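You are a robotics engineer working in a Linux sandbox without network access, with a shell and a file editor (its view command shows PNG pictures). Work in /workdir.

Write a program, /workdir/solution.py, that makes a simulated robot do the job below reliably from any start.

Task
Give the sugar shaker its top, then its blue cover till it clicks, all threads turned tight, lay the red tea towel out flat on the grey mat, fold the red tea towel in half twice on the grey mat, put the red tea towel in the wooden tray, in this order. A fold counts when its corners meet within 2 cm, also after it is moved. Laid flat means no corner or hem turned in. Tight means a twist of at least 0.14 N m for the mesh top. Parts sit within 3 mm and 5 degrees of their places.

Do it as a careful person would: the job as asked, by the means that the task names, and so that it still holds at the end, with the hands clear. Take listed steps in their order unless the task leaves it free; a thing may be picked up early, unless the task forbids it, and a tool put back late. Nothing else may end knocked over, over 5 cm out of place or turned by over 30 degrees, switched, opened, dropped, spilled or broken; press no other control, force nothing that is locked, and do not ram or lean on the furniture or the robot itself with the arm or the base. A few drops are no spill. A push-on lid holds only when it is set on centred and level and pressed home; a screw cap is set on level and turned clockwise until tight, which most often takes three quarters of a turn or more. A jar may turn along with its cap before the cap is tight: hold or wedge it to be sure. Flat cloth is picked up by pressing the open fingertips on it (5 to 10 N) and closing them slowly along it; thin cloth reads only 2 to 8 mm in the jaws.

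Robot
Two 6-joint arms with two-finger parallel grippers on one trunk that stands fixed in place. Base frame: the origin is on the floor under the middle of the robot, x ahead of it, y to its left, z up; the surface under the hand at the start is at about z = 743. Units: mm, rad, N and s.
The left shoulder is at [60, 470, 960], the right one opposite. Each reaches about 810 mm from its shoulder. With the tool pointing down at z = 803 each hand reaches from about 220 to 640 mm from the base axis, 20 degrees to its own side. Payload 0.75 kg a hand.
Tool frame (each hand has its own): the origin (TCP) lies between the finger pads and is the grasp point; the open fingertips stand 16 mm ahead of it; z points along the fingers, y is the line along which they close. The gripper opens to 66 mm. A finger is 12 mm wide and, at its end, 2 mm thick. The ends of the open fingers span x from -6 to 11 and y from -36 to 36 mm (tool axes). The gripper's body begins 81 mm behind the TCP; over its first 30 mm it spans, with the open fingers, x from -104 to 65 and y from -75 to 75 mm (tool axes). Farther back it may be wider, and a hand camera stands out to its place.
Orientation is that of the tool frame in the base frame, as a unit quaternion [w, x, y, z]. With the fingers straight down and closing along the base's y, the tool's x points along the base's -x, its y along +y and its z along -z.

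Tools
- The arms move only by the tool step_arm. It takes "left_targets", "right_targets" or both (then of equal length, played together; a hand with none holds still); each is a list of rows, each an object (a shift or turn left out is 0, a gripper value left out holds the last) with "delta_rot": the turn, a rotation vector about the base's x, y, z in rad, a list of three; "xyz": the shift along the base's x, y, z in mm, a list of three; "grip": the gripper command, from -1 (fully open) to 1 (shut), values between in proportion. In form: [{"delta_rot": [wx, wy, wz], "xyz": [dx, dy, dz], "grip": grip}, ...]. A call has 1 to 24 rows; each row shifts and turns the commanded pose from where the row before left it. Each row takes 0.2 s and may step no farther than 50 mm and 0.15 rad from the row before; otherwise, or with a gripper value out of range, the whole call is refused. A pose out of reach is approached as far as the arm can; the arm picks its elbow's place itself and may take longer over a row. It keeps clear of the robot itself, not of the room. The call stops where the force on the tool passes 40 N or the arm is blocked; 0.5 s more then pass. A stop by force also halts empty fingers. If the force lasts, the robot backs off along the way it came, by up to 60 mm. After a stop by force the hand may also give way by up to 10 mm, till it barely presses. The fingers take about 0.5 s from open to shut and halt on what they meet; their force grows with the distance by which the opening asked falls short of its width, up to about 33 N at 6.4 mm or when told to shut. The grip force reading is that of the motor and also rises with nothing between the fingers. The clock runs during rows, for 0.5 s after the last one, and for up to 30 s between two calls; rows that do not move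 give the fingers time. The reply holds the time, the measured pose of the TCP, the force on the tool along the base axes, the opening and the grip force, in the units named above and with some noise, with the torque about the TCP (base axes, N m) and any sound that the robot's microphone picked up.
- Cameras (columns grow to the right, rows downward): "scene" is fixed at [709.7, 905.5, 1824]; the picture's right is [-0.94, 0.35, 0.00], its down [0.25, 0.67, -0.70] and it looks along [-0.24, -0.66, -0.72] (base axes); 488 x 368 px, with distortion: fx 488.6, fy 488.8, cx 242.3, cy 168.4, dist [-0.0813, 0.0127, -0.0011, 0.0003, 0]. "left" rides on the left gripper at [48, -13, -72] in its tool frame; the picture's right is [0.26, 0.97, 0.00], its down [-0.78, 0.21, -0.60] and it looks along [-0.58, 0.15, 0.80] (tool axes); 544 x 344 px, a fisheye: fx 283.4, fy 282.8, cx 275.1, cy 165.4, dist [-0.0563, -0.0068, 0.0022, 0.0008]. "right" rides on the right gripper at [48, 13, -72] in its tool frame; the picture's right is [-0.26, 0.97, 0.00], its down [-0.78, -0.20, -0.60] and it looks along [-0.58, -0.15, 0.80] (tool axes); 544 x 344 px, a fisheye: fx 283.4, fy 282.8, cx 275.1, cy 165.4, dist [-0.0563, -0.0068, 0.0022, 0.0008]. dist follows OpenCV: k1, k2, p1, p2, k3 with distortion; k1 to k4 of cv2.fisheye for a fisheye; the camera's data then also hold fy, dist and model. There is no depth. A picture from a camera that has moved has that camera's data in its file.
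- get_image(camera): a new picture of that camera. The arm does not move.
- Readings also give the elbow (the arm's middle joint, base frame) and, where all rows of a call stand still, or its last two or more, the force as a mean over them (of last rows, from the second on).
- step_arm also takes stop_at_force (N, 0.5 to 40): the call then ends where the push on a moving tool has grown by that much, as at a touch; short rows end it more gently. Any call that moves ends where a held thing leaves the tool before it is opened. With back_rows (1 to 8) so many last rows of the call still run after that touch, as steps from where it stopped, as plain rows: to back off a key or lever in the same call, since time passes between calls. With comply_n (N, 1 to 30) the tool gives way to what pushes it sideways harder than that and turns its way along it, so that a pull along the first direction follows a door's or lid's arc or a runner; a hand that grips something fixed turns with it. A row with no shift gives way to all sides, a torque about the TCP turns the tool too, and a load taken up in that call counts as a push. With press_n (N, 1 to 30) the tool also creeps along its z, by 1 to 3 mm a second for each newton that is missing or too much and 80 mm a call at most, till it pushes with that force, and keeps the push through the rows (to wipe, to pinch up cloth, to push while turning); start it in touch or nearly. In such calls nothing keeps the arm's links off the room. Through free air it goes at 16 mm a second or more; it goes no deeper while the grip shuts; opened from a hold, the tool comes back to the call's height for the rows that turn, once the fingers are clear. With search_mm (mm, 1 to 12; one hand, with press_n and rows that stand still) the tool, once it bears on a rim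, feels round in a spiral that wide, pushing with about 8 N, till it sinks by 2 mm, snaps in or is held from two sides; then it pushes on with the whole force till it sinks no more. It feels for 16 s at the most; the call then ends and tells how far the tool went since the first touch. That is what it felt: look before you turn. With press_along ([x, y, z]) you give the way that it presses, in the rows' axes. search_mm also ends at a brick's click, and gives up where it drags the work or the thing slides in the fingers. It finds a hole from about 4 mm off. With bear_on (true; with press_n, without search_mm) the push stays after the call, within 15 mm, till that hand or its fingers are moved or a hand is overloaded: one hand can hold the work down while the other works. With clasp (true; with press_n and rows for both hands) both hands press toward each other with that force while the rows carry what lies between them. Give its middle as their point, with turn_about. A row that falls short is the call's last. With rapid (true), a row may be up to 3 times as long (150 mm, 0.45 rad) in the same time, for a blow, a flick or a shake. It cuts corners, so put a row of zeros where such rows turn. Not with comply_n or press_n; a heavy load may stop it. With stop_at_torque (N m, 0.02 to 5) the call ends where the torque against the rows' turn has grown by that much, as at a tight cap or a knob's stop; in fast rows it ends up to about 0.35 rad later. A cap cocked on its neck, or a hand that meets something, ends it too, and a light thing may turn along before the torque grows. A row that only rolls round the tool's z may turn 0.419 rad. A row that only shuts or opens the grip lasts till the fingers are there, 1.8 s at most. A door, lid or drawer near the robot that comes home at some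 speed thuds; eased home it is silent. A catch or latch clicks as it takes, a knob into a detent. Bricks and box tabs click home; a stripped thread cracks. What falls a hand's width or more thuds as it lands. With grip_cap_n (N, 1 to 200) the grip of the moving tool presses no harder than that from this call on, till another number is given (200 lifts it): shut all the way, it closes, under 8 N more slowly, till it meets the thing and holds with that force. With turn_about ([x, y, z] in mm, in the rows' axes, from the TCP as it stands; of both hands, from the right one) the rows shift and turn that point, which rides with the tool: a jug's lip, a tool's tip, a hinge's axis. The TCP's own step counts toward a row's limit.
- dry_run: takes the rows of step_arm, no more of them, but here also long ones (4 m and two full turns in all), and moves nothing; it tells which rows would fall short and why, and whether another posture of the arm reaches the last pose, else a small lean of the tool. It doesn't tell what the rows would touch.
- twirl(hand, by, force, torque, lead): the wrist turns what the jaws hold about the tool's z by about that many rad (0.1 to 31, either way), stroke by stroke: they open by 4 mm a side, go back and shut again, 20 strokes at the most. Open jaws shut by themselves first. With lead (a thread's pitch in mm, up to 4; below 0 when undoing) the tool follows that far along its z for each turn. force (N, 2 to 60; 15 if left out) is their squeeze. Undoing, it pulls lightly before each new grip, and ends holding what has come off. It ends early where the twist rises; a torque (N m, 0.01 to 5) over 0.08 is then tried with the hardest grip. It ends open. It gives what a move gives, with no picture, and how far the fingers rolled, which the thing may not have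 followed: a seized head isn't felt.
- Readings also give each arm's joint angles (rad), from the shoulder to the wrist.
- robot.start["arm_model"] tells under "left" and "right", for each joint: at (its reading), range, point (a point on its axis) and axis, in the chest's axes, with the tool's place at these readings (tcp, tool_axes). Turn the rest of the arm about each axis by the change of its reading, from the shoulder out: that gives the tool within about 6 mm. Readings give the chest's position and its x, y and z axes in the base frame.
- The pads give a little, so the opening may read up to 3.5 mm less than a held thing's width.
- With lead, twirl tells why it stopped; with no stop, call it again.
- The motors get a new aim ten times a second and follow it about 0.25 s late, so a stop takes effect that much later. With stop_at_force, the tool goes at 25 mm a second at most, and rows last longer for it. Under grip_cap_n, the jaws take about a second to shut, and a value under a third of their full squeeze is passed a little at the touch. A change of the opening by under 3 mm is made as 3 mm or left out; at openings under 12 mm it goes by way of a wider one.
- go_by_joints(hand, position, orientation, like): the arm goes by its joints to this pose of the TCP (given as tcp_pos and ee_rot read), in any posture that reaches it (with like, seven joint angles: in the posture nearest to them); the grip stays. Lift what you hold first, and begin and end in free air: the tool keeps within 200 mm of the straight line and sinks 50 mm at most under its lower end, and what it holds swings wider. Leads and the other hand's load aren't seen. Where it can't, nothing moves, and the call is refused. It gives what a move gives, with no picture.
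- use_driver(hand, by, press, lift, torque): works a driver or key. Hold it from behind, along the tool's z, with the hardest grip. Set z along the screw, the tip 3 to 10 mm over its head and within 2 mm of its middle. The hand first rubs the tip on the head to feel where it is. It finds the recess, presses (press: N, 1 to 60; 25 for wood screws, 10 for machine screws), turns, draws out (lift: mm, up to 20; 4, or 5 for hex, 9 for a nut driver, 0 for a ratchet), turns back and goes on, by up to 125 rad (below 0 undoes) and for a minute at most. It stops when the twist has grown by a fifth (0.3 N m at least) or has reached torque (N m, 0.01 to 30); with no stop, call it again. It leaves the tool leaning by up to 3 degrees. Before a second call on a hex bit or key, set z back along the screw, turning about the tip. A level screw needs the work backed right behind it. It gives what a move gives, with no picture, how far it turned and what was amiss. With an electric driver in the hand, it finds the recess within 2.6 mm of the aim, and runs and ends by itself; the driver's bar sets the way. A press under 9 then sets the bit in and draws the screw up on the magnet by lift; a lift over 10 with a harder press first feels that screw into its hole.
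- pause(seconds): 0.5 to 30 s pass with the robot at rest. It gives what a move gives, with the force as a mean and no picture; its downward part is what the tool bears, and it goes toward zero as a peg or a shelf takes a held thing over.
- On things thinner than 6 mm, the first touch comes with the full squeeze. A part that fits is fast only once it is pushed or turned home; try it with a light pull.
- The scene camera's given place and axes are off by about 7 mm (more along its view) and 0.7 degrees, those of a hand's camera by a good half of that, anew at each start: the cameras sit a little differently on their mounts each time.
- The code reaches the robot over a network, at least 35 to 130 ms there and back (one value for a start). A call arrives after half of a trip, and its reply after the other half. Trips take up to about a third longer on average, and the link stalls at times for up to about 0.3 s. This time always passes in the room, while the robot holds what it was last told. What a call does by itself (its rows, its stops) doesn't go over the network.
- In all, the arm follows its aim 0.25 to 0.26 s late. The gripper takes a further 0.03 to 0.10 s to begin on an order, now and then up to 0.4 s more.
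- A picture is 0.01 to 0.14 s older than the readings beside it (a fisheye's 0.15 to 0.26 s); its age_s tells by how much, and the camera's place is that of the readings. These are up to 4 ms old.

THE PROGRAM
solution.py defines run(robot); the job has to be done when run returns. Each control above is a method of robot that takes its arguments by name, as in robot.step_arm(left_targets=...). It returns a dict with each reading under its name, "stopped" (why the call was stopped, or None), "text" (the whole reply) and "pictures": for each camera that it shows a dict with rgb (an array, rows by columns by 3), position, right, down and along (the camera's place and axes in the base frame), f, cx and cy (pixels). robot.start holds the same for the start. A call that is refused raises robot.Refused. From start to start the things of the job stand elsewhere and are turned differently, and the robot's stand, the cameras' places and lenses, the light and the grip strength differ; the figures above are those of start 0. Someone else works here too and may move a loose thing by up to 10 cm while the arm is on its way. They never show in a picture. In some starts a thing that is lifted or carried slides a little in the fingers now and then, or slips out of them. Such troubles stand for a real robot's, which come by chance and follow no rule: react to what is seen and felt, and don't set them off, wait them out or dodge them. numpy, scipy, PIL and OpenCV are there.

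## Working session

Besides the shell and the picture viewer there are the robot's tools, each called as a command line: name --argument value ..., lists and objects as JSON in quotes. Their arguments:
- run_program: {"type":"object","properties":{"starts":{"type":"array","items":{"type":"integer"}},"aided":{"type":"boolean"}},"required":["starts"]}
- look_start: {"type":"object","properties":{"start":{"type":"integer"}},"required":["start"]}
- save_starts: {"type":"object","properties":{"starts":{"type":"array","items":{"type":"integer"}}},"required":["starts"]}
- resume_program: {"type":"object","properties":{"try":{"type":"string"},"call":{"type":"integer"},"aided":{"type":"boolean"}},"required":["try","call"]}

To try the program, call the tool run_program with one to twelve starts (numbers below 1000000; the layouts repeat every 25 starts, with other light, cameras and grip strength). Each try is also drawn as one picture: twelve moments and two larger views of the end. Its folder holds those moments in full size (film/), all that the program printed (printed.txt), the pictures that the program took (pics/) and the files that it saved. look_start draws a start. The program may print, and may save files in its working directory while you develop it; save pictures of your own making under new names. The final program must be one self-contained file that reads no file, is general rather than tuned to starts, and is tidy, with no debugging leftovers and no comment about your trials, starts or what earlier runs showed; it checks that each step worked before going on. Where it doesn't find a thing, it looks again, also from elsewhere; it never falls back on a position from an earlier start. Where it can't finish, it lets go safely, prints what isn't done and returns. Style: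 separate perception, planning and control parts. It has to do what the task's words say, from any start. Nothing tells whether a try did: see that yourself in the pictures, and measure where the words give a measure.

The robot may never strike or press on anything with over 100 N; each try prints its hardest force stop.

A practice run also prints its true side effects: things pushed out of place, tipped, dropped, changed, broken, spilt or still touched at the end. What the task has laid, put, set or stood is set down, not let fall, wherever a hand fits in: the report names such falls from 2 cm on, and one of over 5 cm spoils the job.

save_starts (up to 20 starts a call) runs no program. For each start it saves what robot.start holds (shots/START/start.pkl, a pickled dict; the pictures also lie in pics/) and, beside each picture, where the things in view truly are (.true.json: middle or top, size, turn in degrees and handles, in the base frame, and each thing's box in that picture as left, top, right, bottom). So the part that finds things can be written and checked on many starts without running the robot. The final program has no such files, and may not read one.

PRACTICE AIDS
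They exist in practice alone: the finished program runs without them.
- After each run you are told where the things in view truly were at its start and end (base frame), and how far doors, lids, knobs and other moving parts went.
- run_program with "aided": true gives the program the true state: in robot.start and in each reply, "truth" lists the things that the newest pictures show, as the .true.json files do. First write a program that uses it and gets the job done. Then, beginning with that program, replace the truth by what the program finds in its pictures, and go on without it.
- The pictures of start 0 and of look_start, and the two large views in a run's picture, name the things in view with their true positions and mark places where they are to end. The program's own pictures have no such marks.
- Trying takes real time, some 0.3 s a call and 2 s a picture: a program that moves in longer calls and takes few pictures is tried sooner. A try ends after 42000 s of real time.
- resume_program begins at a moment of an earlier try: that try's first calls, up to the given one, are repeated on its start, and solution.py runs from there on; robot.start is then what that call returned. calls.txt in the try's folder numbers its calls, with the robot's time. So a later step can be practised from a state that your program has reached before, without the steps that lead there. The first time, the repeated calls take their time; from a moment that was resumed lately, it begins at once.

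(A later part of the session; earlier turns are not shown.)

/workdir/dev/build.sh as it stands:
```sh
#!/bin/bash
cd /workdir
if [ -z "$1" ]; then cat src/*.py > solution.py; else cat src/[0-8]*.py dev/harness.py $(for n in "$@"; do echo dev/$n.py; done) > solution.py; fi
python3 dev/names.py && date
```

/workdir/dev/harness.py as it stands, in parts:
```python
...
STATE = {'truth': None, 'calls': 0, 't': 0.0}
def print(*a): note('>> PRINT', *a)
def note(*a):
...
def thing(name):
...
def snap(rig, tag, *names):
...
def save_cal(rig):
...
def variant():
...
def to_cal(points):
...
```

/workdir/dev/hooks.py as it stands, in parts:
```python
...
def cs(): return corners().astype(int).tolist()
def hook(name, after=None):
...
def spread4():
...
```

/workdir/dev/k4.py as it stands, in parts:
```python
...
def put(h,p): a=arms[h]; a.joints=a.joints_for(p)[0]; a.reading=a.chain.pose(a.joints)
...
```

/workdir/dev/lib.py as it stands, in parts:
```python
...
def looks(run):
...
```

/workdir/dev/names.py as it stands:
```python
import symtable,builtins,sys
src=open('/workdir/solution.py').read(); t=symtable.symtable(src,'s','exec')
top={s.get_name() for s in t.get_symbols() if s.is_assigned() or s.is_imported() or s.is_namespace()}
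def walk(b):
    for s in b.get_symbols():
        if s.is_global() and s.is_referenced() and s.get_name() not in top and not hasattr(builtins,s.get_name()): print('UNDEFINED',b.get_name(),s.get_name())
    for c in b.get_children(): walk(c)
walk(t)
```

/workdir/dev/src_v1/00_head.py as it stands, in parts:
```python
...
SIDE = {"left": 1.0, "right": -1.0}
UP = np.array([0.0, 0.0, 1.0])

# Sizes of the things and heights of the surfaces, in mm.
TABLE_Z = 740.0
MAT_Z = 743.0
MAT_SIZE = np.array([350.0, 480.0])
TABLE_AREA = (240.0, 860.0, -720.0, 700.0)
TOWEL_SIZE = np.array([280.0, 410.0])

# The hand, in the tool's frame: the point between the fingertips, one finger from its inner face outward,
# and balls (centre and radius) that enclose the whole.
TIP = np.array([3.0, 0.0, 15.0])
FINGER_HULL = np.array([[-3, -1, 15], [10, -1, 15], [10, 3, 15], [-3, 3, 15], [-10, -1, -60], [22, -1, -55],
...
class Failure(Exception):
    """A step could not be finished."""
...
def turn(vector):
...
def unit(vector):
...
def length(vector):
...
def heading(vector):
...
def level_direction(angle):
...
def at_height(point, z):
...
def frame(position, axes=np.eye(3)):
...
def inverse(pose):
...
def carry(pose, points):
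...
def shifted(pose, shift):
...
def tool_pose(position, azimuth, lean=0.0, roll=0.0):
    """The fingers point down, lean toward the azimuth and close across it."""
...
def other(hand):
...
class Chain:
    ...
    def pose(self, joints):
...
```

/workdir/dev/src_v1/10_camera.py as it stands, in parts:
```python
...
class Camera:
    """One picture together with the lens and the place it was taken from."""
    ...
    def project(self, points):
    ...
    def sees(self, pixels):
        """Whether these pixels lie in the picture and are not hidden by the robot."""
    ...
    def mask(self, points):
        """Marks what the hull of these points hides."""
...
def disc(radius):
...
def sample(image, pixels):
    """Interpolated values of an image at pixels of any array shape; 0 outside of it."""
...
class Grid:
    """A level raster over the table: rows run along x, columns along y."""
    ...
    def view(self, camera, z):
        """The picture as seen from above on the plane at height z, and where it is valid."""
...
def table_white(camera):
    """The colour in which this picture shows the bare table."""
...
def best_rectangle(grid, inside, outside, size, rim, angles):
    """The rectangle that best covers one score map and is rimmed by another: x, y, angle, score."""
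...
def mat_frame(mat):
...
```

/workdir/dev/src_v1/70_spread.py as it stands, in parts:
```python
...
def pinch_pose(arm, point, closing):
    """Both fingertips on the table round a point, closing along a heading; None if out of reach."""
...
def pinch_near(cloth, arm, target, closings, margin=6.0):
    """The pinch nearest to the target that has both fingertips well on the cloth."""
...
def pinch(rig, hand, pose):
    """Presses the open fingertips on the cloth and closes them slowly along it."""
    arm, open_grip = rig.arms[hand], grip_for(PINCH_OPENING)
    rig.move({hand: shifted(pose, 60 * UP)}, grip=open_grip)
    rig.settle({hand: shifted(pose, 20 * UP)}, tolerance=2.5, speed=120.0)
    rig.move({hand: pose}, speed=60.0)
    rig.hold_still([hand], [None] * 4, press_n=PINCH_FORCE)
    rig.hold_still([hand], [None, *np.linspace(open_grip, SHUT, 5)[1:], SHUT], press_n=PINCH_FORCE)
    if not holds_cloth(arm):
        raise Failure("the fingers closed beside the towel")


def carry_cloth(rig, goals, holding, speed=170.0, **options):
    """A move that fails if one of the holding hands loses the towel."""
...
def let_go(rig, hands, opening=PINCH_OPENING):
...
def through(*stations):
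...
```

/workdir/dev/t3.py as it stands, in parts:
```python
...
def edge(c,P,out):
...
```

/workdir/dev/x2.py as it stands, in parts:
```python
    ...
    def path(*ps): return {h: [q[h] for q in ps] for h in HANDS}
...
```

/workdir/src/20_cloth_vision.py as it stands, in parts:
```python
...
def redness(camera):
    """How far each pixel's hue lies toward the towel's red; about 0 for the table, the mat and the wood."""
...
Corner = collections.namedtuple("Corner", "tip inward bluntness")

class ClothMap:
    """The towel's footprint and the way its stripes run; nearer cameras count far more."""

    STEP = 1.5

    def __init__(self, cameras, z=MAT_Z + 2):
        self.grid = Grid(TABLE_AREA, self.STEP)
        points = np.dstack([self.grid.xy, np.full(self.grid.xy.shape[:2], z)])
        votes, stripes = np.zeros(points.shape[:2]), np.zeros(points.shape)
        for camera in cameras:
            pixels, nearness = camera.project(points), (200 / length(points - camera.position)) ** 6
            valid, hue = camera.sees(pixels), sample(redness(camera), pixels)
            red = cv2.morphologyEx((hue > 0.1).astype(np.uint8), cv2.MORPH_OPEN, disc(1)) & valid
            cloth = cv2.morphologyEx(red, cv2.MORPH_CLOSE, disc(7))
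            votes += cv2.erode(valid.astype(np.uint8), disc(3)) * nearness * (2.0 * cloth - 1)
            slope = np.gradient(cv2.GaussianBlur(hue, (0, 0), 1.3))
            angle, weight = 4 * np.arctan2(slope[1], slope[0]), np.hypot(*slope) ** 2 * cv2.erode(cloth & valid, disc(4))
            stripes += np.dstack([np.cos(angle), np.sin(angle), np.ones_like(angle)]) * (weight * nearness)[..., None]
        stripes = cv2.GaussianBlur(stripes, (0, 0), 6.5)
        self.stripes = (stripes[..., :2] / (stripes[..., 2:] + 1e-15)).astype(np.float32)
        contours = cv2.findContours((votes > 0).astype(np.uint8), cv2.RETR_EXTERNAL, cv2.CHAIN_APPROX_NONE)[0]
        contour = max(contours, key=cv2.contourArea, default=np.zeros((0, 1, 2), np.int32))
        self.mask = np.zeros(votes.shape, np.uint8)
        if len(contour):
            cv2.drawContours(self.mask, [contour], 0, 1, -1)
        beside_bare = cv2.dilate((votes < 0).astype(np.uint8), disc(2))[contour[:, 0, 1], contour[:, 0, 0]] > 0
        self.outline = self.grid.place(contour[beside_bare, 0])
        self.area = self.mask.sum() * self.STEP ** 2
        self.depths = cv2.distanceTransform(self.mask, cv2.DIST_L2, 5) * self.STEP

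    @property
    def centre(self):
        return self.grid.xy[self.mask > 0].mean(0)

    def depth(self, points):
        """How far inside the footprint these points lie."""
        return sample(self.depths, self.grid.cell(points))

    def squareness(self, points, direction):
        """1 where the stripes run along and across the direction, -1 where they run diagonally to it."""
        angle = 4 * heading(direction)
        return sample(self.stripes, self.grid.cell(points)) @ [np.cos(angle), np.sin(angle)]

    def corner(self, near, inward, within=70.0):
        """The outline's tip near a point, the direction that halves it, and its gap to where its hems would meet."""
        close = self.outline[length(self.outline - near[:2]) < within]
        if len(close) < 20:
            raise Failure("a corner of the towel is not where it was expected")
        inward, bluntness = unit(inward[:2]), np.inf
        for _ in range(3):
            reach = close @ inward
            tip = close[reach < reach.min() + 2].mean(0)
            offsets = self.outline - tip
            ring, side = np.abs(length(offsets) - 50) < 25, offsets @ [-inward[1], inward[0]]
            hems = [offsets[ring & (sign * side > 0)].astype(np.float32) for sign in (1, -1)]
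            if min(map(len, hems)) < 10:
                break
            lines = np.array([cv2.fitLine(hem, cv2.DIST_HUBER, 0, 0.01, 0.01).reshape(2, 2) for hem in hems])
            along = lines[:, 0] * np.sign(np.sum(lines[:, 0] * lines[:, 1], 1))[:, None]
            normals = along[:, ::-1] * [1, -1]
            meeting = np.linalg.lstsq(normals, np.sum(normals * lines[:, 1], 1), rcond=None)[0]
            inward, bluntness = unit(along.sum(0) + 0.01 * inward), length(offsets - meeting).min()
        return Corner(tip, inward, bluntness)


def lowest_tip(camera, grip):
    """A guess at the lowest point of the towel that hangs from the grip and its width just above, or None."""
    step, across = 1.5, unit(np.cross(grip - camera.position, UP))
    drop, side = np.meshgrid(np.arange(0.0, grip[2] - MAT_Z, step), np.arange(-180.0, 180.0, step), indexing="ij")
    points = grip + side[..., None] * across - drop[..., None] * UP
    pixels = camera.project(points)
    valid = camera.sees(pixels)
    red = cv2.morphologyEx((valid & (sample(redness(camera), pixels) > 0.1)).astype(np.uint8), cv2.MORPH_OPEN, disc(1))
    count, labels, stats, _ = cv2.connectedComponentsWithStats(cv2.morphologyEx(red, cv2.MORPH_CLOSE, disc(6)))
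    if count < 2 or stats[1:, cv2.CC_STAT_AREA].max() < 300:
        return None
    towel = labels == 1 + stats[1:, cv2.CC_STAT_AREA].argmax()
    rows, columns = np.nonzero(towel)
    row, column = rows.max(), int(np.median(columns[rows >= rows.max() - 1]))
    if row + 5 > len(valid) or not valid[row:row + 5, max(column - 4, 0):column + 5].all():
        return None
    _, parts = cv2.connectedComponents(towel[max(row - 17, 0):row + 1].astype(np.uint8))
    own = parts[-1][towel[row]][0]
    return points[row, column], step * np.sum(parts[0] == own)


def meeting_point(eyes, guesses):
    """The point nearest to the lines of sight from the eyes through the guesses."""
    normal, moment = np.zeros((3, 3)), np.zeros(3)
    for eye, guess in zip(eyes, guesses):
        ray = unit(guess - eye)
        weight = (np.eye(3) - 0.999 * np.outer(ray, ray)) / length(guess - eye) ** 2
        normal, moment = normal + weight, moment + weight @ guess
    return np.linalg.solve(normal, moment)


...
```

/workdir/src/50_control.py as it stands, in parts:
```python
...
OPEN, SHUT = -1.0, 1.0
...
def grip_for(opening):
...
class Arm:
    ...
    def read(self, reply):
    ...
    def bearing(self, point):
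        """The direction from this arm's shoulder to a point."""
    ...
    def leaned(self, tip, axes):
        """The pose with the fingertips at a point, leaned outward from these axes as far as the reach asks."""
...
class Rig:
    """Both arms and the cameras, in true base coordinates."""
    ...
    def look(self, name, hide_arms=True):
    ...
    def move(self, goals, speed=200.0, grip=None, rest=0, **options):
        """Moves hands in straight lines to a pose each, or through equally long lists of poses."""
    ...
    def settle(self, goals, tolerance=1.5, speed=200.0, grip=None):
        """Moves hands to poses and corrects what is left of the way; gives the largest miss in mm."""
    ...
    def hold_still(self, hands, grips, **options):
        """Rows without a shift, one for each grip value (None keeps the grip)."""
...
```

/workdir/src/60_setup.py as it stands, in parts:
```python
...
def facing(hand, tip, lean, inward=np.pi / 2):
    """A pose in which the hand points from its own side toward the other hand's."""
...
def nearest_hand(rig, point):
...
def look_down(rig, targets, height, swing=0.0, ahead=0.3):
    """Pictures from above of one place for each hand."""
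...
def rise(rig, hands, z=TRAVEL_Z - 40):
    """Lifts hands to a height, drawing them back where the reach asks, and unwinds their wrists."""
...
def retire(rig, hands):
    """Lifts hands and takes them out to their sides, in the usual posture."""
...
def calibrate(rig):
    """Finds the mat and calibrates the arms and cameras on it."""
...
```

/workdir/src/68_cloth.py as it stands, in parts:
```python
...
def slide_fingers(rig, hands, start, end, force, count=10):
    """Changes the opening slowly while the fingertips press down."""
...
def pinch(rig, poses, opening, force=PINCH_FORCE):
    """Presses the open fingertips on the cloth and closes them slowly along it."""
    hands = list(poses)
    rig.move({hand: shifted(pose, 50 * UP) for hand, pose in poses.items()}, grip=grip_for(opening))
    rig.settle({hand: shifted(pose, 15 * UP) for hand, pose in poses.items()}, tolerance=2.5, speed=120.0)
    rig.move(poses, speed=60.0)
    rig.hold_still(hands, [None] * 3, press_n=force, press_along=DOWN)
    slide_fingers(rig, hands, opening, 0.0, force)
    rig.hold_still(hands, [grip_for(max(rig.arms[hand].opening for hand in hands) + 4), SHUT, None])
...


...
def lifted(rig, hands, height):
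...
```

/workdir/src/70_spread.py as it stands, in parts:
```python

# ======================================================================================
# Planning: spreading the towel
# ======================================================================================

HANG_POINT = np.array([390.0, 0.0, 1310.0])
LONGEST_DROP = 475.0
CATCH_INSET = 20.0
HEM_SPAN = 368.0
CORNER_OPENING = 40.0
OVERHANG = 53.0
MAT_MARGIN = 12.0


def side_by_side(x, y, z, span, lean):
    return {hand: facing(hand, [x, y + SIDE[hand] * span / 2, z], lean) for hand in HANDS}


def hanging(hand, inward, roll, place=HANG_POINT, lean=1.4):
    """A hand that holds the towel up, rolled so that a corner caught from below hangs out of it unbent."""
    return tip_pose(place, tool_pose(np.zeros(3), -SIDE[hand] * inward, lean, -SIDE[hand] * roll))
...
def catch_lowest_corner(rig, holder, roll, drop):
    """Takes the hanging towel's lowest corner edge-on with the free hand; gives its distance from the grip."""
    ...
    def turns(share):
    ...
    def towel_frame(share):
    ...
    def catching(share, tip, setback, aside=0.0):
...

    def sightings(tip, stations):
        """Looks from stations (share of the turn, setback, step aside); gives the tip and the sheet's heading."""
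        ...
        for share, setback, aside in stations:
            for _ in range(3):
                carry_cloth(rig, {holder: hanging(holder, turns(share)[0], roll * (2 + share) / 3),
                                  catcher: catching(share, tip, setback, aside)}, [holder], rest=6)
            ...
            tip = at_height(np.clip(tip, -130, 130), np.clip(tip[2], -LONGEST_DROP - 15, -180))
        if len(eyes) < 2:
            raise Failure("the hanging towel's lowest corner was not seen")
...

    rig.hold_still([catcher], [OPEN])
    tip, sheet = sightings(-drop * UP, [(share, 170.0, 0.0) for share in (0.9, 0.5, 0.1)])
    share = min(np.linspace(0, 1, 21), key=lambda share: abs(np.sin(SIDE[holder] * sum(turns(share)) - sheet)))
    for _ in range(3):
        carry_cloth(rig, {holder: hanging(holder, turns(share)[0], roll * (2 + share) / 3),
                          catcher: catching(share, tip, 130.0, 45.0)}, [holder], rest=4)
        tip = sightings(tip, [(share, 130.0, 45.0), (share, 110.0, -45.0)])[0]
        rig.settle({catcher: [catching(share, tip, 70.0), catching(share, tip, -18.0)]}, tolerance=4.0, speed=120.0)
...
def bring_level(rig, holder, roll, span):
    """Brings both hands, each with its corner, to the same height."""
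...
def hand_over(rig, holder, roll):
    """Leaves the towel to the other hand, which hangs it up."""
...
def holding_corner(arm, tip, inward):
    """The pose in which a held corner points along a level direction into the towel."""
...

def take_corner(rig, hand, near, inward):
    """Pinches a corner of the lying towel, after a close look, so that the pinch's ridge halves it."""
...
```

View /workdir/view/a.png

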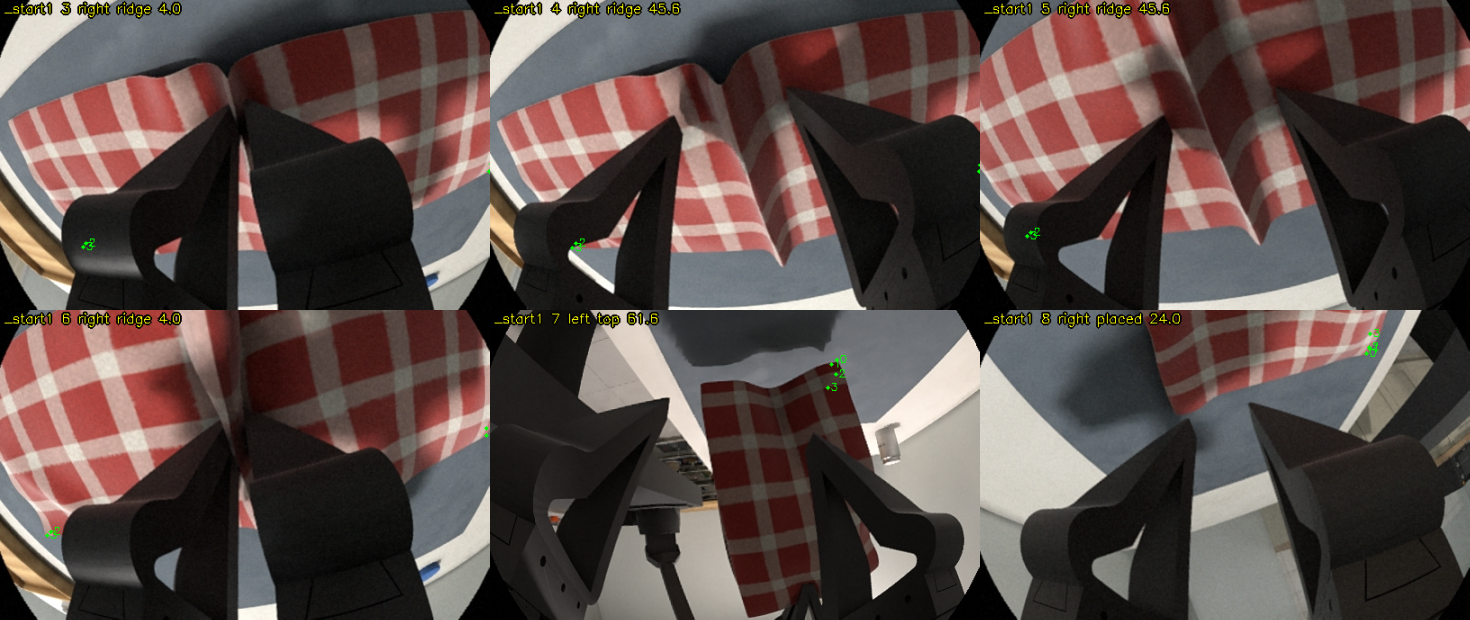

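```bash
cd /workdir; cp -r src dev/src_v2; python3 - <<'E'
import re
p='src/20_cloth_vision.py'; s=open(p).read()
a=s.index('class ClothMap'); b=s.index('    @property\n    def centre')
s=s[:a]+'''class ClothMap:
    """The towel's footprint; nearer cameras count far more."""

    STEP = 1.5

    def __init__(self, cameras, z=MAT_Z + 2):
        self.grid = Grid(TABLE_AREA, self.STEP)
        points = np.dstack([self.grid.xy, np.full(self.grid.xy.shape[:2], z)])
        votes = np.zeros(points.shape[:2])
        for camera in cameras:
            pixels, nearness = camera.project(points), (200 / length(points - camera.position)) ** 6
            valid, hue = camera.sees(pixels), sample(redness(camera), pixels)
            red = cv2.morphologyEx((hue > 0.1).astype(np.uint8), cv2.MORPH_OPEN, disc(1)) & valid
            cloth = cv2.morphologyEx(red, cv2.MORPH_CLOSE, disc(7))
            votes += cv2.erode(valid.astype(np.uint8), disc(3)) * nearness * (2.0 * cloth - 1)
        contours = cv2.findContours((votes > 0).astype(np.uint8), cv2.RETR_EXTERNAL, cv2.CHAIN_APPROX_NONE)[0]
        if not contours:
            raise Failure("the red towel is not in sight")
        contour = max(contours, key=cv2.contourArea)
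        self.mask = cv2.drawContours(np.zeros(votes.shape, np.uint8), [contour], 0, 1, -1)
        beside_bare = cv2.dilate((votes < 0).astype(np.uint8), disc(2))[contour[:, 0, 1], contour[:, 0, 0]] > 0
        self.outline = self.grid.place(contour[beside_bare, 0])
        self.area = self.mask.sum() * self.STEP ** 2
        self.depths = cv2.distanceTransform(self.mask, cv2.DIST_L2, 5) * self.STEP

'''+s[b:]
a=s.index('    def squareness'); b=s.index('    def corner')
s=s[:a]+s[b:]
s=s.replace('''        return Corner(tip, inward, bluntness)

''','''        return Corner(tip, inward, bluntness)

    def corners(self):
        """The four corners, by end (1 is far from the robot, -1 near) and by the hand on whose side they lie."""
        box = cv2.boxPoints(cv2.minAreaRect(self.grid.xy[self.mask > 0].astype(np.float32)))
        corners = {}
        for end, hand in itertools.product((1, -1), HANDS):
            index = np.argmax((box - box.mean(0)) @ [end / np.ptp(box[:, 0]), SIDE[hand] / np.ptp(box[:, 1])])
            sides = unit(box[[index - 1, index - 3]] - box[index])
            corners[end, hand] = self.corner(box[index], sides.sum(0), 90.0)
        return corners


def side_lengths(corners):
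    """Of four corners: the lengths of the two sides that lead away from the robot, and of the two others."""
    return (np.array([length(corners[1, hand].tip - corners[-1, hand].tip) for hand in HANDS]),
            np.array([length(corners[end, "left"].tip - corners[end, "right"].tip) for end in (1, -1)]))


def stripes_along(camera, start, end, inward):
    """The share of the pattern's contrast, in a band inside a hem, that stays the same along that hem."""
    shade, best = np.log(camera.rgb[..., 1] + 10), 0.0
    for slant in np.linspace(-12, 12, 7):
        line = np.linspace(start - slant * inward, end + slant * inward, 60)
        band = line[:, None] + np.arange(8.0, 66.0, 2.0)[:, None] * inward
        pixels = camera.project(np.dstack([band, np.full(band.shape[:2], MAT_Z + 5)]))
        values, valid = sample(shade, pixels), camera.sees(pixels)
        if valid.mean() > 0.5:
            values = (values - values[valid].mean()) * valid
            best = max(best, np.var(values.mean(0)) / (np.var(values) + 1e-9) / valid.mean())
    return best

''')
a=s.index('    count, labels, stats, _ = cv2.connectedComponentsWithStats(cv2.morphologyEx(red'); b=s.index('    rows, columns = np.nonzero(towel)')
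s=s[:a]+'''    red = cv2.morphologyEx(red, cv2.MORPH_CLOSE, disc(6)) > 0
    labels = cv2.connectedComponents(cv2.dilate((red | ~valid).astype(np.uint8), disc(2)))[1]
    if red.sum() < 300:
        return None
    towel = red & (labels == np.bincount(labels[red]).argmax())
'''+s[b:]
s+='''

# ======================================================================================
# Perception: the tray
# ======================================================================================

def spot_tray(cameras, step):
    """The frame of the middle of the tray's floor, with x along its length, or None."""
    grid = Grid(TABLE_AREA, step)
    votes = np.zeros(grid.xy.shape[:2])
    for camera in cameras:
        colours, valid = grid.view(camera, TRAY_RIM_Z)
        red, green, blue = np.log((colours + 5) / table_white(camera)).transpose(2, 0, 1)
        wood = (green - blue > 0.15) & (red - green > 0.05) & (red - green < 1.5 * (green - blue)) & (red > -1.5)
        votes += valid * (2.0 * wood - 1)
    votes = np.clip(votes, -1, 1)
    x, y, angle, score = best_rectangle(grid, votes, -votes, TRAY_SIZE, 15.0, np.radians(np.arange(-44, 45, 2)))
    return frame([x, y, TRAY_FLOOR_Z], turn(angle * UP)) if score > 0.4 else None
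'''
open(p,'w').write(s)
p='src/00_head.py'; s=open(p).read()
s=s.replace('''TOWEL_SIZE = np.array([280.0, 410.0])
''','''TOWEL_SIZE = np.array([280.0, 410.0])
TRAY_SIZE = np.array([280.0, 220.0])
TRAY_FLOOR_Z = 745.0
TRAY_RIM_Z = 765.0
''')
s=s.replace('''UP = np.array([0.0, 0.0, 1.0])
''','''AHEAD, LEFT, UP = np.eye(3)
''')
s=s.replace('TABLE_AREA = (240.0,','TABLE_AREA = (220.0,')
open(p,'w').write(s)

p='src/68_cloth.py'; s=open(p).read()
s=s.replace('''    hands = list(poses)
    rig.move({hand: shifted(pose, 50''','''    hands = list(poses)
    if any(pose is None for pose in poses.values()):
        raise Failure("the towel lies out of reach")
    rig.move({hand: shifted(pose, 50''')
s=s.replace("the fingers closed beside the towel","the fingers closed without the towel")
open(p,'w').write(s)

p='src/70_spread.py'; s=open(p).read()
s=s.replace('''LONGEST_DROP = 475.0
''','''FIRST_DROP = 330.0
LONGEST_DROP = 475.0
''').replace('HEM_SPAN = 368.0','HEM_SPAN = 366.0\nHEM_INSET = 21.0')
a=s.index('            for _ in range(3):\n                carry_cloth(rig, {holder: hanging'); b=s.index('        if len(eyes) < 2')
s=s[:a]+'''            for further in (0.0, 50.0):
                aim = at_height(tip, max(tip[2] - further, -LONGEST_DROP - 15))
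                carry_cloth(rig, {holder: hanging(holder, turns(share)[0], roll * (2 + share) / 3),
                                  catcher: catching(share, aim, setback + further, aside)}, [holder], rest=6)
                camera, to_towel = rig.look(catcher, hide_arms=False), inverse(towel_frame(share))
                found = lowest_tip(camera, at_height(carry(towel_frame(share), tip), HANG_POINT[2]))
                if found is not None:
                    eyes.append(carry(to_towel, camera.position))
                    guesses.append(carry(to_towel, found[0]))
                    widths.append(found[1] / length(found[0] - camera.position))
                    tip = meeting_point(eyes, guesses)
                    tip = np.clip(tip, [-sway, -sway, -LONGEST_DROP - 15], [sway, sway, -180.0])
                    break
'''+s[b:]
s=s.replace('def sightings(tip, stations):','def sightings(tip, stations, sway):')
s=s.replace("for share in (0.9, 0.5, 0.1)])","for share in (0.9, 0.5, 0.1)], 75.0)")
s=s.replace('''catching(share, tip, 130.0, 45.0)}, [holder], rest=4)
        tip = sightings(tip, [(share, 130.0, 45.0), (share, 110.0, -45.0)])[0]''','''catching(share, tip, 170.0, 45.0)}, [holder], rest=4)
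        tip = sightings(tip, [(share, 170.0, 45.0), (share, 160.0, -45.0), (share, 95.0, 0.0)], 130.0)[0]''')
a=s.index('def take_corner'); 
s=s[:a]+'''def pinch_corners(rig, cloth, corners):
    """Pinches a corner of the lying towel with each of these hands, so that the pinch's ridge halves it."""
    poses = {}
    for hand, corner in corners.items():
        closings = heading(corner.inward) + np.pi / 2 + SIDE[hand] * np.array([0.0, -0.25, -0.5, -0.75])
        poses[hand] = pinch_near(cloth, rig.arms[hand], corner.tip, closings, CORNER_OPENING, 6.0)
    pinch(rig, poses, CORNER_OPENING)
    for hand, corner in corners.items():
        rig.arms[hand].body_side = np.sign(rig.arms[hand].pose[:2, 0] @ corner.inward)


def take_corner(rig, hand, corner):
    """Pinches a corner after a close look at it."""
    for tries_left in (2, 1, 0):
        cloth = ClothMap(look_down(rig, {hand: corner.tip + 30 * corner.inward}, 200.0))
        corner = cloth.corner(corner.tip, corner.inward)
        try:
            return pinch_corners(rig, cloth, {hand: corner})
        except Failure:
            if not tries_left:
                raise
            let_go(rig, [hand], CORNER_OPENING)


def lift_heap(rig, place):
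    """Picks the towel up by its middle and hangs it from one hand; gives that hand."""
    hand = nearest_hand(rig, place)
    arm = rig.arms[hand]
    retire(rig, [other(hand)])
    heap = ClothMap([look_down(rig, {hand: place}, 320.0, swing, ahead)[0] for swing, ahead in ((-0.4, 0.1), (0.4, 0.4))],
                    MAT_Z + 10)
    if heap.area < 5000:
        raise Failure("the towel is not where it was seen")
    pinch(rig, {hand: pinch_near(heap, arm, heap.centre, [arm.bearing(heap.centre) + np.pi / 2], 44.0, 12.0)}, 44.0)
    carry_cloth(rig, {hand: [lifted(rig, [hand], 130.0)[hand],
                             facing(hand, at_height((arm.tip + HANG_POINT) / 2, 1150.0), 1.0, 1.2),
                             hanging(hand, 1.5, 0.0)]}, [hand])
    return hand


def lay_diagonal(rig, span):
    """Draws the towel by its taut diagonal onto the mat, so that both free corners show; the hands keep hold."""
    x, y = rig.calibration.mat[0] - MAT_SIZE[0] / 2 + MAT_MARGIN, max(rig.calibration.mat[1], 0.0)

    def station(x, height):
        return {hand: holding_corner(arm, [x, y + SIDE[hand] * (span - 4) / 2, MAT_Z + height], [0, -SIDE[hand]])
                for hand, arm in rig.arms.items()}

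    carry_cloth(rig, through(station(450.0, 320.0), station(600.0, 275.0)), HANDS, rest=2)
    carry_cloth(rig, through(station(570.0, 235.0), station(x + 60, 40.0), station(x, 14.0)), HANDS, speed=140.0, rest=2)


def flaps(camera, grips):
    """Of a towel doubled between two grips: the free end of each hand's long hem, and how surely its flap is on top."""
    long, short = TOWEL_SIZE[::-1] ** 2 / length(TOWEL_SIZE)
    ends, scores = {}, dict.fromkeys(HANDS, 0.0)
    for hand in HANDS:
        along = unit(grips[other(hand)] - grips[hand])
        across = SIDE[hand] * np.array([-along[1], along[0]])
        held = grips[hand] - CATCH_INSET * along
        try:
            ends[hand] = ClothMap([camera]).corner(held + long * along + 0.92 * np.sqrt(long * short) * across,
                                                   -across - 0.2 * along, 90.0)
        except Failure:
            continue
        hem = ends[hand].tip - held
        scores[hand] = stripes_along(camera, held + 0.28 * hem, held + 0.68 * hem, -SIDE[hand] * unit([-hem[1], hem[0]]))
    return ends, scores


def take_upper_flap(rig, favoured):
    """Moves one hand from the laid diagonal to the free corner on top; gives the other hand and whether it worked."""
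    grips = {hand: arm.tip[:2] for hand, arm in rig.arms.items()}
    scores = flaps(rig.look("scene"), grips)[1]
    keeper = max(HANDS, key=lambda hand: scores[hand] + 0.1 * (hand == favoured))
    free = other(keeper)
    let_go(rig, [free], 44.0)
    ends, scores = flaps(look_down(rig, {free: (grips[free] + grips[keeper]) / 2 + [110.0, 0.0]}, 300.0)[0], grips)
    if keeper not in ends or scores[keeper] < scores[free]:
        return keeper, False
    take_corner(rig, free, ends[keeper])
    return keeper, True


def take_long_hem(rig, holder):
    """Changes hands at the hanging towel's lowest corner till a diagonal is held, and from it gets a long hem."""
    roll, drop, favoured = 0.0, FIRST_DROP, None
    for count in range(6):
        span = catch_lowest_corner(rig, holder, roll, drop)
        bring_level(rig, holder, roll, span)
        holder = other(holder)
        if count and span > TOWEL_SIZE[1] + 30:
            lay_diagonal(rig, min(span, LONGEST_DROP) - CATCH_INSET)
            holder, taken = take_upper_flap(rig, favoured)
            if taken:
                return
            favoured = other(holder)
            carry_cloth(rig, lifted(rig, [holder], 200.0), [holder])
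        roll, drop = 3.0, LONGEST_DROP
        hand_over(rig, other(holder), roll)
    raise Failure("no long hem of the towel was caught")


def towel_place(rig):
    """The frame of the spread towel's middle: on the mat, as near to the robot's middle as its margin lets it."""
    slack, mat = (MAT_SIZE - TOWEL_SIZE) / 2 - MAT_MARGIN, mat_frame(rig.calibration.mat)
    return mat @ frame([-slack[0], np.clip(-mat[1, 3], -slack[1], slack[1]), 0.0])


def lay_by_hem(rig):
    """Hangs the towel up by the held hem and draws it out flat over the table's edge."""
    place, finish = towel_place(rig), TOWEL_SIZE[0] / 2 - HEM_INSET

    def station(x, height):
        return {hand: holding_corner(arm, carry(place, [x, SIDE[hand] * HEM_SPAN / 2, height]), [-1, -SIDE[hand]])
                for hand, arm in rig.arms.items()}

    carry_cloth(rig, through(lifted(rig, HANDS, 70.0), station(-30.0, 230.0), station(-30.0, 310.0)), HANDS)
    route = [(BEFORE_TABLE, 300.0), (BEFORE_TABLE, 70.0), (BEFORE_TABLE + 110, 50.0), (finish - 30, 35.0), (finish, 12.0)]
    carry_cloth(rig, through(*[station(*point) for point in route]), HANDS, speed=140.0)
    rig.settle(station(finish, 4.0), tolerance=3.0, speed=60.0)
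    slide_fingers(rig, HANDS, 4.0, CORNER_OPENING, 2.0, 6)
    rig.move(lifted(rig, HANDS, 80.0), speed=120.0)


def find_towel(rig):
    """Where the towel lies, roughly: by the scene camera, or else by the hands' cameras."""
    retire(rig, HANDS)
    for y in (None, 420.0, 200.0):
        cameras = ([rig.look("scene")] if y is None else
                   look_down(rig, {hand: np.array([470.0, SIDE[hand] * y]) for hand in HANDS}, 380.0))
        try:
            cloth = ClothMap(cameras, MAT_Z + 15)
        except Failure:
            continue
        if cloth.area > 8000:
            return cloth.centre
    raise Failure("the red towel was not found")


def survey(rig, place, *stations):
    """Maps the towel from above; each station gives a point of the place's frame for each hand that looks."""
    rise(rig, list(stations[0]), 860.0)
    return ClothMap([camera for station in stations for camera in
                     look_down(rig, {hand: carry(place, [*point, 0.0]) for hand, point in station.items()}, 230.0)])


def on_mat(rig, corners):
    tips = np.array([at_height(corner.tip, MAT_Z) for corner in corners.values()])
    return np.all(np.abs(carry(inverse(mat_frame(rig.calibration.mat)), tips)[:, :2]) < MAT_SIZE / 2 + 3)


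def lies_flat(cloth, corners):
    short, long = side_lengths(corners)
    return (cloth.area > 0.95 * TOWEL_SIZE.prod() and max(corner.bluntness for corner in corners.values()) < 9.5
            and np.all(np.abs(short - TOWEL_SIZE[0]) < 12) and np.all(np.abs(long - TOWEL_SIZE[1]) < 14))


def spread_towel(rig):
    """Lays the towel out flat on the mat; gives its corners."""
    take_long_hem(rig, lift_heap(rig, find_towel(rig)))
    for tries_left in (3, 2, 1, 0):
        lay_by_hem(rig)
        cloth = survey(rig, towel_place(rig), *({hand: (x, SIDE[hand] * 185) for hand in HANDS} for x in (115, -115)))
        corners = cloth.corners()
        if lies_flat(cloth, corners) and on_mat(rig, corners):
            return corners
        if not tries_left or cloth.area < 0.7 * TOWEL_SIZE.prod():
            raise Failure("the towel did not come to lie flat")
        end = min((-1, 1), key=lambda end: max(9.5, *(corners[end, hand].bluntness for hand in HANDS)))
        pinch_corners(rig, cloth, {hand: corners[end, hand] for hand in HANDS})
'''
s=s.replace('OVERHANG = 53.0\n','BEFORE_TABLE = -205.0\n')
open(p,'w').write(s)
E
cat > src/74_fold.py <<'E'


# ======================================================================================
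# Planning: folding the towel and putting it away
# ======================================================================================

STRIP_WIDTH = 136.0
PACKET_LENGTH = 200.0


def fold_lengthwise(rig, corners):
    """Lifts the flat towel by the middles of its short hems and lays it down doubled; gives the strip's corners."""
    place, poses = towel_place(rig), {}
    for hand, arm in rig.arms.items():
        far, near = corners[1, hand].tip, corners[-1, hand].tip
        along = heading(far - near)
        poses[hand] = pinch_pose(arm, (far + near) / 2 + 13 * level_direction(along - SIDE[hand] * np.pi / 2)[:2], along)
    pinch(rig, poses, 46.0)
    span = length(rig.arms["left"].tip - rig.arms["right"].tip)

    def station(x, height, tilt=0.0):
        return {hand: arm.leaned(carry(place, [x, SIDE[hand] * span / 2, height]),
                                 place @ frame(np.zeros(3), turn(-tilt * LEFT)) @ facing(hand, np.zeros(3), 0.0))
                for hand, arm in rig.arms.items()}

    carry_cloth(rig, through(lifted(rig, HANDS, 58.0), station(25.0, 160.0), station(65.0, 160.0)), HANDS, speed=120.0, rest=3)
    carry_cloth(rig, through(station(80.0, 120.0), station(20.0, 90.0), station(-30.0, 50.0, 0.2), station(-80.0, 18.0, 0.4)),
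                HANDS, speed=100.0)
    rig.settle(station(-100.0, 8.0, 0.4), speed=80.0, tolerance=3.0)
    rig.hold_still(HANDS, [grip_for(14.0)])
    rig.move({hand: shifted(arm.pose, 70 * UP - 25 * AHEAD) for hand, arm in rig.arms.items()}, speed=80.0)
    corners = survey(rig, place, {hand: (-40, SIDE[hand] * 185) for hand in HANDS}).corners()
    short, long = side_lengths(corners)
    if np.any(np.abs(short - STRIP_WIDTH) > 14) or np.any(np.abs(long - TOWEL_SIZE[1]) > 18):
        raise Failure("the first fold did not come out square")
    return corners


def lower_finger_at(point, axes, opening):
    """The pose with these axes that puts the tip of the lower finger at a point."""
    return frame(point - axes[:3, :3] @ (TIP - [0.0, np.copysign(opening / 2, axes[2, 1]), 0.0]), axes[:3, :3])


def take_strip_middle(rig, arm, corners):
    """Raises a ridge of both layers beside the strip's fold, then takes that ridge by its middle."""
    hand = arm.hand
    fold, hems = ((corners[end, "left"].tip + corners[end, "right"].tip) / 2 for end in (-1, 1))
    along = heading(sum(corners[end, "left"].tip - corners[end, "right"].tip for end in (-1, 1)))
    middle, across = (fold + hems) / 2, level_direction(along - np.pi / 2)[:2]
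    pinch(rig, {hand: pinch_pose(arm, middle - (length(hems - fold) / 2 - 26) * across, along)}, 62.0, 8.0)
    axes, floor = arm.pose, arm.tip[2]
    rig.move(lifted(rig, [hand], 18.0), speed=60.0, rest=2)
    rig.hold_still([hand], [grip_for(46.0)])
    rig.settle({hand: [arm.leaned(at_height(middle, floor + height), axes) for height in (18.0, 5.0)]}, speed=60.0)
    rig.hold_still([hand], [SHUT, None])


def packet_place(rig):
    return towel_place(rig) @ frame([0.0, -80.0, 0.0])


def fold_across(rig, corners):
    """Lifts the strip by its middle and draws it doubled over the table's edge onto the mat; gives the packet's corners."""
    hand, place = "right", packet_place(rig)
    arm = rig.arms[hand]
    retire(rig, [other(hand)])
    take_strip_middle(rig, arm, corners)
    carry_cloth(rig, lifted(rig, [hand], 215.0), [hand], speed=120.0, rest=2)

    def station(x, height, tilt=0.0):
        return {hand: arm.leaned(carry(place, [x, 0.0, height]),
                                 place @ frame(np.zeros(3), turn(tilt * LEFT)) @ facing(hand, np.zeros(3), 0.0))}

    carry_cloth(rig, through(station(BEFORE_TABLE, 220.0), station(BEFORE_TABLE, 90.0), station(-70.0, 60.0, 0.3),
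                             station(20.0, 50.0, 0.4), station(60.0, 25.0, 0.5)), [hand], speed=130.0)
    rig.settle(station(70.0, 10.0, 0.5), speed=80.0, tolerance=4.0)
    opened = lower_finger_at(carry(arm.pose, TIP - [0.0, np.copysign(arm.opening / 2, arm.pose[2, 1]), 0.0]), arm.pose, 24.0)
    rig.move({hand: opened}, grip=grip_for(24.0), speed=40.0, rest=2)
    rig.move({hand: [arm.leaned(arm.tip + shift, opened) for shift in (30 * AHEAD + 5 * UP, 20 * AHEAD + 80 * UP)]}, speed=80.0)
    return packet_corners(rig, place @ frame([-20.0, 0.0, 0.0]))


def packet_corners(rig, place):
    """The corners of the twice folded towel, which has to lie square."""
    corners = survey(rig, place, {"right": (60, 0)}, {"right": (-70, 0)}).corners()
    long, short = side_lengths(corners)
    if np.any(np.abs(short - STRIP_WIDTH) > 25) or np.any(np.abs(long - PACKET_LENGTH) > 25):
        raise Failure("the folded towel does not lie square")
    return corners


def find_tray(rig):
    """The tray's frame, from close by."""
    hand = "right"
    tray = spot_tray([rig.look("scene")], 5.0)
    targets = [] if tray is None else [tray[:3, 3]]
    for target in targets + [np.array([x, -450.0, TABLE_Z]) for x in (420.0, 600.0)]:
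        for _ in range(3):
            tray = spot_tray([look_down(rig, {hand: target}, 330.0, swing, ahead)[0]
                              for swing, ahead in ((-0.4, 0.1), (0.4, 0.4))], 3.0)
            if tray is None:
                break
            if length((tray[:3, 3] - target)[:2]) < 45:
                return tray
            target = tray[:3, 3]
    raise Failure("the wooden tray was not found")


def put_in_tray(rig, corners):
    """Takes the packet by the middle of its last fold and draws it over the tray's near rim."""
    hand = "right"
    arm, tray = rig.arms[hand], find_tray(rig)
    left, right = corners[1, "left"].tip, corners[1, "right"].tip
    along = heading(left - right)
    pinch(rig, {hand: pinch_pose(arm, (left + right) / 2 + PACKET_INSET() * level_direction(along + np.pi / 2)[:2], along)}, 56.0, 8.0)

    def station(x, height):
        return {hand: arm.leaned(carry(tray, [x, 0.0, height]), tray @ tool_pose(np.zeros(3), 0.0))}

    finish = PACKET_LENGTH / 2 - PACKET_INSET()
    rim = -TRAY_SIZE[0] / 2
    carry_cloth(rig, {hand: [arm.leaned(arm.tip + shift, arm.pose) for shift in (50 * UP, 230 * UP - 90 * AHEAD)]}, [hand], speed=120.0)
    carry_cloth(rig, through(station(rim - 30, 230.0), station(rim - 30, 150.0), station(rim + 80, 90.0),
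                             station(finish - 20, 50.0), station(finish, 20.0)), [hand], speed=130.0)
    rig.settle(station(finish, 6.0), tolerance=3.0, speed=60.0)
    slide_fingers(rig, [hand], 6.0, 56.0, 2.0, 6)
    rig.move(lifted(rig, [hand], 80.0), speed=120.0)
    return packet_corners(rig, tray)
E
cat > dev/x7.py <<'E'
def PACKET_INSET(): return (14.0, 24.0)[variant() % 2]
def ctext(c): return [(k.tip.round().astype(int).tolist(), round(float(k.bluntness))) for k in c.values()]
def truth_line():
    t = thing('red tea towel'); return f"TRUE {cs()} {sides()} top {t['top_z']} open {t['lies_open']} pairs {length(corners() - corners()[[1, 0, 3, 2]])[::2].round()} spread {spread4()}"
_corners = ClothMap.corners
def _logged_corners(self):
    try: c = _corners(self)
    except Failure: note('>> SURVEY failed', truth_line()); raise
    note('>> SURVEY', int(self.area), ctext(c), [x.round().tolist() for x in side_lengths(c)], truth_line()); return c
ClothMap.corners = _logged_corners
hook('flaps', lambda r, cam, *a: f"{ {h: (c.tip.astype(int).tolist(), round(float(c.bluntness))) for h, c in r[0].items()} } { {h: round(float(v), 2) for h, v in r[1].items()} }")
hook('lay_diagonal', lambda r, rig, *a: (snap(rig, 'diagonal', 'scene'), truth_line())[1])
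hook('take_strip_middle', lambda r, rig, *a: (snap(rig, 'ridge', 'right'), grips(rig, False) + truth_line())[1])
hook('find_tray', lambda r, rig: f"{r[:3, 3]} {np.degrees(heading(r[:3, 0])):.0f} true {to_cal(np.array(thing('wooden tray')['centre']))} {thing('wooden tray')['yaw']}")
hook('lies_flat', lambda r, *a: r)
_note = Rig.note
def _limited(self, reply):
    if STATE['t'] > LIMIT: raise KeyboardInterrupt('time')
    return _note(self, reply)
Rig.note = _limited
LIMIT = 470
def experiment(robot):
    rig = Rig(robot); calibrate(rig); save_cal(rig)
    c = spread_towel(rig); note('>> FLAT')
    c = fold_lengthwise(rig, c); note('>> STRIP')
    c = fold_across(rig, c); note('>> PACKET')
    put_in_tray(rig, c); note('>> TRAY')
E
dev/build.sh hooks x7; sed -n 1,60p dev/kin.py; cat dev/k4.py | head -40
```

```text
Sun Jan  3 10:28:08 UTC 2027
from lib import *
class Fake:
    start=pickle.load(open('/workdir/shots/0/start.pkl','rb'))
rig=Rig(Fake()); arms=rig.arms; rig.calibration.mat=np.array([443.,-60,0])
def track(hand,poses,q=None,show=True):
    a=arms[hand]; q=a.joints_for(poses[0])[0] if q is None else q; prev=poses[0]
    for p in poses:
        g=pose_gap(prev,p); n=int(max(g[0]/30,g[1]/0.1))+1; worst=0; fast=0; low=9
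        for k in range(n):
            q2,m=a.chain.solve(blend(prev,p,(k+1)/n),q); worst=max(worst,m); fast=max(fast,abs(q2-q).max()); q=q2; low=min(low,abs(q[4]))
        if show: print(hand[0],carry(p,TIP).round(),'lean %.2f'%np.arccos(-p[2,2]),q,'miss %.1f fast %.2f bend>%.2f'%(worst,fast,low))
        prev=p
    return q
from kin import *
import types
# offline dry run: perfect tracking, reports misses
def fake_move(self,goals,speed=200.,grip=None,rest=0,**o):
    for h,g in goals.items():
        a=self.arms[h]; P=[a.pose]+(g if isinstance(g,list) else [g]); q=a.joints; worst=0; low=9; fast=0
        for p0,p1 in zip(P,P[1:]):
            gp=pose_gap(p0,p1); n=int(max(gp[0]/30,gp[1]/0.1))+1
            for k in range(n):
                q2,m=a.chain.solve(blend(p0,p1,(k+1)/n),q); fast=max(fast,abs(q2-q).max()); q=q2; worst=max(worst,m); low=min(low,abs(q[4]))
        a.joints=q; a.reading=a.chain.pose(q)
        if worst>1 or fast>0.5 or VERB: print('  ',sys._getframe(2).f_code.co_name,sys._getframe(1).f_code.co_name,h[0],a.tip.round(),'lean %.2f'%np.arccos(-a.pose[2,2]),q,'miss %.0f fast %.2f bend %.2f'%(worst,fast,low))
    return {'stopped':None}
VERB=len(sys.argv)>1
Rig.move=fake_move; Rig.hold_still=lambda *a,**k:None; Rig.send=lambda *a,**k:None
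import lib
lib.holds_cloth=lambda a:True
lib.tauten=lambda rig:372.
def put(h,p): a=arms[h]; a.joints=a.joints_for(p)[0]; a.reading=a.chain.pose(a.joints)
if __name__=='__main__':
 for mat in ([443,-60,0],[443,40,0],[493,-110,0]):
  rig.calibration.mat=np.array(mat,float)
  for keeper in HANDS:
    print(mat,keeper)
    for h in HANDS: put(h,side_by_side(390,0,1100,440,0.3)[h]); arms[h].body_side=-1
    lay_diagonal(rig,450.)
    h=other(keeper); k=arms[keeper].tip; apex=k+[232-28,SIDE[h]*(339-25),0]
    inward=level_direction(-SIDE[h]*np.radians(169))
    rig.move(lifted(rig,[h],80)); rig.move({h:overlooking(rig,h,apex,200.)})
    p=pinch_pose(arms[h],apex,heading(inward)+np.pi/2); print('  pinch lean',np.arccos(-p[2,2])); rig.move({h:p}); arms[h].body_side=np.sign(p[:3,0]@inward)
    lay_by_hem(rig,1); print('  end leans',[np.arccos(-a.pose[2,2]) for a in arms.values()])
```

```bash
cd /workdir/dev; cat > k9.py <<'E'
from k4 import *
lib.PACKET_INSET=lambda:14.
lib.slide_fingers=lambda *a,**k:None
def rect(c,l,w):
    return {(e,h):Corner(np.array([c[0]+e*l/2,c[1]+SIDE[h]*w/2]),unit(np.array([-e,-SIDE[h]])),0) for e in (1,-1) for h in HANDS}
class M:
    def __init__(s,c): s.c=c
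    def corners(s): return s.c
Rig.look=lambda *a,**k:None
Rig.roll=lambda *a,**k:None
real=lib.survey
for mat,trays in (([443,-60,0],[(423,-446,.17),(399,-480,-.17)]),([443,40,0],[(423,-330,.17),(399,-380,-.17)]),([493,-110,0],[(473,-480,.17),(449,-530,-.17)])):
  rig.calibration.mat=np.array(mat,float); p=towel_place(rig)[:3,3]; print(mat,p)
  for h in HANDS: put(h,side_by_side(390,0,900,440,0.3)[h])
  def fake(c):
    def f(rig,place,*st):
        for s in st: look_down(rig,{h:carry(place,[*q,0.]) for h,q in s.items()},230.)
        return M(c)
    lib.survey=f
  fake(rect(p+[-45,0,0],136,410)); c=fold_lengthwise(rig,rect(p,280,410))
  fake(rect(p+[-20,-80,0],200,136)); c=fold_across(rig,c); print(' fold lean',np.arccos(-arms['right'].pose[2,2]))
  for t in trays:
    lib.find_tray=lambda rig:frame([t[0],t[1],745],turn(t[2]*UP)); print(' tray',t)
    put_in_tray(rig,c)
E
python3 k9.py; cat > /tmp/q.py <<'E'
import sys; sys.path.insert(0,'/workdir/dev')
from lib import *
for s in (0,1,3,4,5,7):
    L=looks(f'037_start{s}'); l=[l for l in L if l['tag']=='diagonal'][0]
    g={h:carry(l['poses'][h],TIP)[:2] for h in HANDS}
    e,sc=flaps(l['cam'],g); print(s,{h:c.tip for h,c in e.items()},sc)
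for s in range(0,25):
    st=pickle.load(open(f'/workdir/shots/{s}/start.pkl','rb')); t0=time.time()
    r=spot_tray([Camera(st['pictures']['scene'])],5.)
    tr=[t for f in glob.glob(f'/workdir/shots/{s}/pics/*scene*.true.json') for t in (lambda d:d if isinstance(d,list) else d.get('things',[]))(json.load(open(f))) if t['name']=='wooden tray']
    print(s,None if r is None else (r[:2,3],round(np.degrees(heading(r[:3,0])))),[(t['centre'][:2],t['yaw']+90) for t in tr],round(time.time()-t0,1))
E
python3 /tmp/q.py
```

```text
[443, -60, 0] [420. -37. 743.]
   <module> fold_across r [ 514. -113.  762.] lean 0.31 [ 0.56  1.22  0.48  0.29  1.55 -1.08] miss 16 fast 0.28 bend 1.55
 fold lean 0.06495054237908207
 tray (423, -446, 0.17)
 tray (399, -480, -0.17)
[443, 40, 0] [420.  17. 743.]
   <module> fold_across r [516. -57. 773.] lean 0.35 [ 0.62  1.22  0.45  0.35  1.41 -1.08] miss 25 fast 0.29 bend 1.41
 fold lean 0.06494890504920978
 tray (423, -330, 0.17)
 tray (399, -380, -0.17)
[493, -110, 0] [470. -87. 743.]
   <module> fold_across r [ 546. -173.  770.] lean 0.29 [ 0.46  1.22  0.45  0.25  1.62 -1.16] miss 28 fast 0.22 bend 1.62
 fold lean 0.06495034275124786
 tray (473, -480, 0.17)
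 tray (449, -530, -0.17)
0 {'left': array([480.25, -74.25]), 'right': array([486.25,  81.94])} {'left': np.float64(0.07223449324990351), 'right': np.float64(0.3451796770095825)}
1 {'left': array([499.43, -57.  ]), 'right': array([409.08, 128.25])} {'left': np.float64(0.4051716923713684), 'right': 0.0}
3 {'left': array([ 421.68, -115.36]), 'right': array([493.75,  99.75])} {'left': np.float64(0.29167863717612186), 'right': np.float64(0.253018319606781)}
4 {'left': array([474.7, -91.5]), 'right': array([495.1 ,  90.75])} {'left': np.float64(0.44838565587997437), 'right': np.float64(0.050520964568703954)}
5 {'left': array([434.95, -74.25]), 'right': array([483.88,  92.5 ])} {'left': np.float64(0.31723381368861847), 'right': np.float64(0.4293076694011688)}
7 {} {'left': 0.0, 'right': 0.0}
0 (array([ 395., -475.]), 4) [([399.0, -454.0], 4.0)] 0.2
1 (array([ 385., -345.]), 0) [([411.0, -356.0], 1.0)] 0.2
2 (array([ 420., -475.]), 0) [([414.0, -475.0], 1.0)] 0.2
3 (array([ 425., -465.]), 0) [([422.0, -446.0], 1.0)] 0.2
4 (array([ 405., -475.]), 0) [([414.0, -473.0], -2.0)] 0.2
5 (array([ 425., -450.]), -4) [([414.0, -457.0], -4.0)] 0.2
6 (array([ 400., -430.]), 0) [([409.0, -456.0], -3.0)] 0.2
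7 (array([ 390., -490.]), 0) [([402.0, -469.0], 4.0)] 0.2
8 (array([ 415., -440.]), 0) [([403.0, -449.0], 0.0)] 0.2
9 (array([ 385., -455.]), 0) [([403.0, -433.0], 0.0)] 0.2
10 (array([ 415., -490.]), -8) [([408.0, -473.0], -10.0)] 0.2
11 (array([ 405., -435.]), 0) [([408.0, -452.0], -1.0)] 0.2
12 (array([ 410., -390.]), 0) [([407.0, -376.0], 5.0)] 0.2
13 (array([ 465., -530.]), 0) [([463.0, -532.0], -1.0)] 0.2
14 (array([ 410., -465.]), -6) [([405.0, -459.0], -6.0)] 0.2
15 (array([ 425., -445.]), 0) [([419.0, -444.0], -3.0)] 0.2
16 (array([ 420., -425.]), 6) [([414.0, -444.0], 5.0)] 0.2
17 (array([ 395., -435.]), 0) [([408.0, -430.0], 0.0)] 0.2
18 (array([ 410., -455.]), -4) [([409.0, -445.0], -3.0)] 0.2
19 (array([ 435., -410.]), 0) [([423.0, -376.0], 1.0)] 0.2
20 (array([ 430., -385.]), 0) [([418.0, -440.0], -1.0)] 0.2
21 (array([ 390., -430.]), -10) [([408.0, -450.0], -9.0)] 0.2
22 (array([ 395., -455.]), 4) [([409.0, -454.0], 4.0)] 0.2
23 (array([ 420., -370.]), 0) [] 0.2
24 (array([ 410., -365.]), 4) [([415.0, -365.0], 5.0)] 0.2
```

```bash
cd /workdir; python3 - <<'E'
p='src/74_fold.py'; s=open(p).read()
s=s.replace('''    return towel_place(rig) @ frame([0.0, -80.0, 0.0])
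''','''    return mat_frame(rig.calibration.mat) @ frame([(TOWEL_SIZE[0] - MAT_SIZE[0]) / 2 + MAT_MARGIN, -130.0, 0.0])
''')
open(p,'w').write(s)
E
dev/build.sh hooks x7
```

```text
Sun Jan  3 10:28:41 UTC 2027
```

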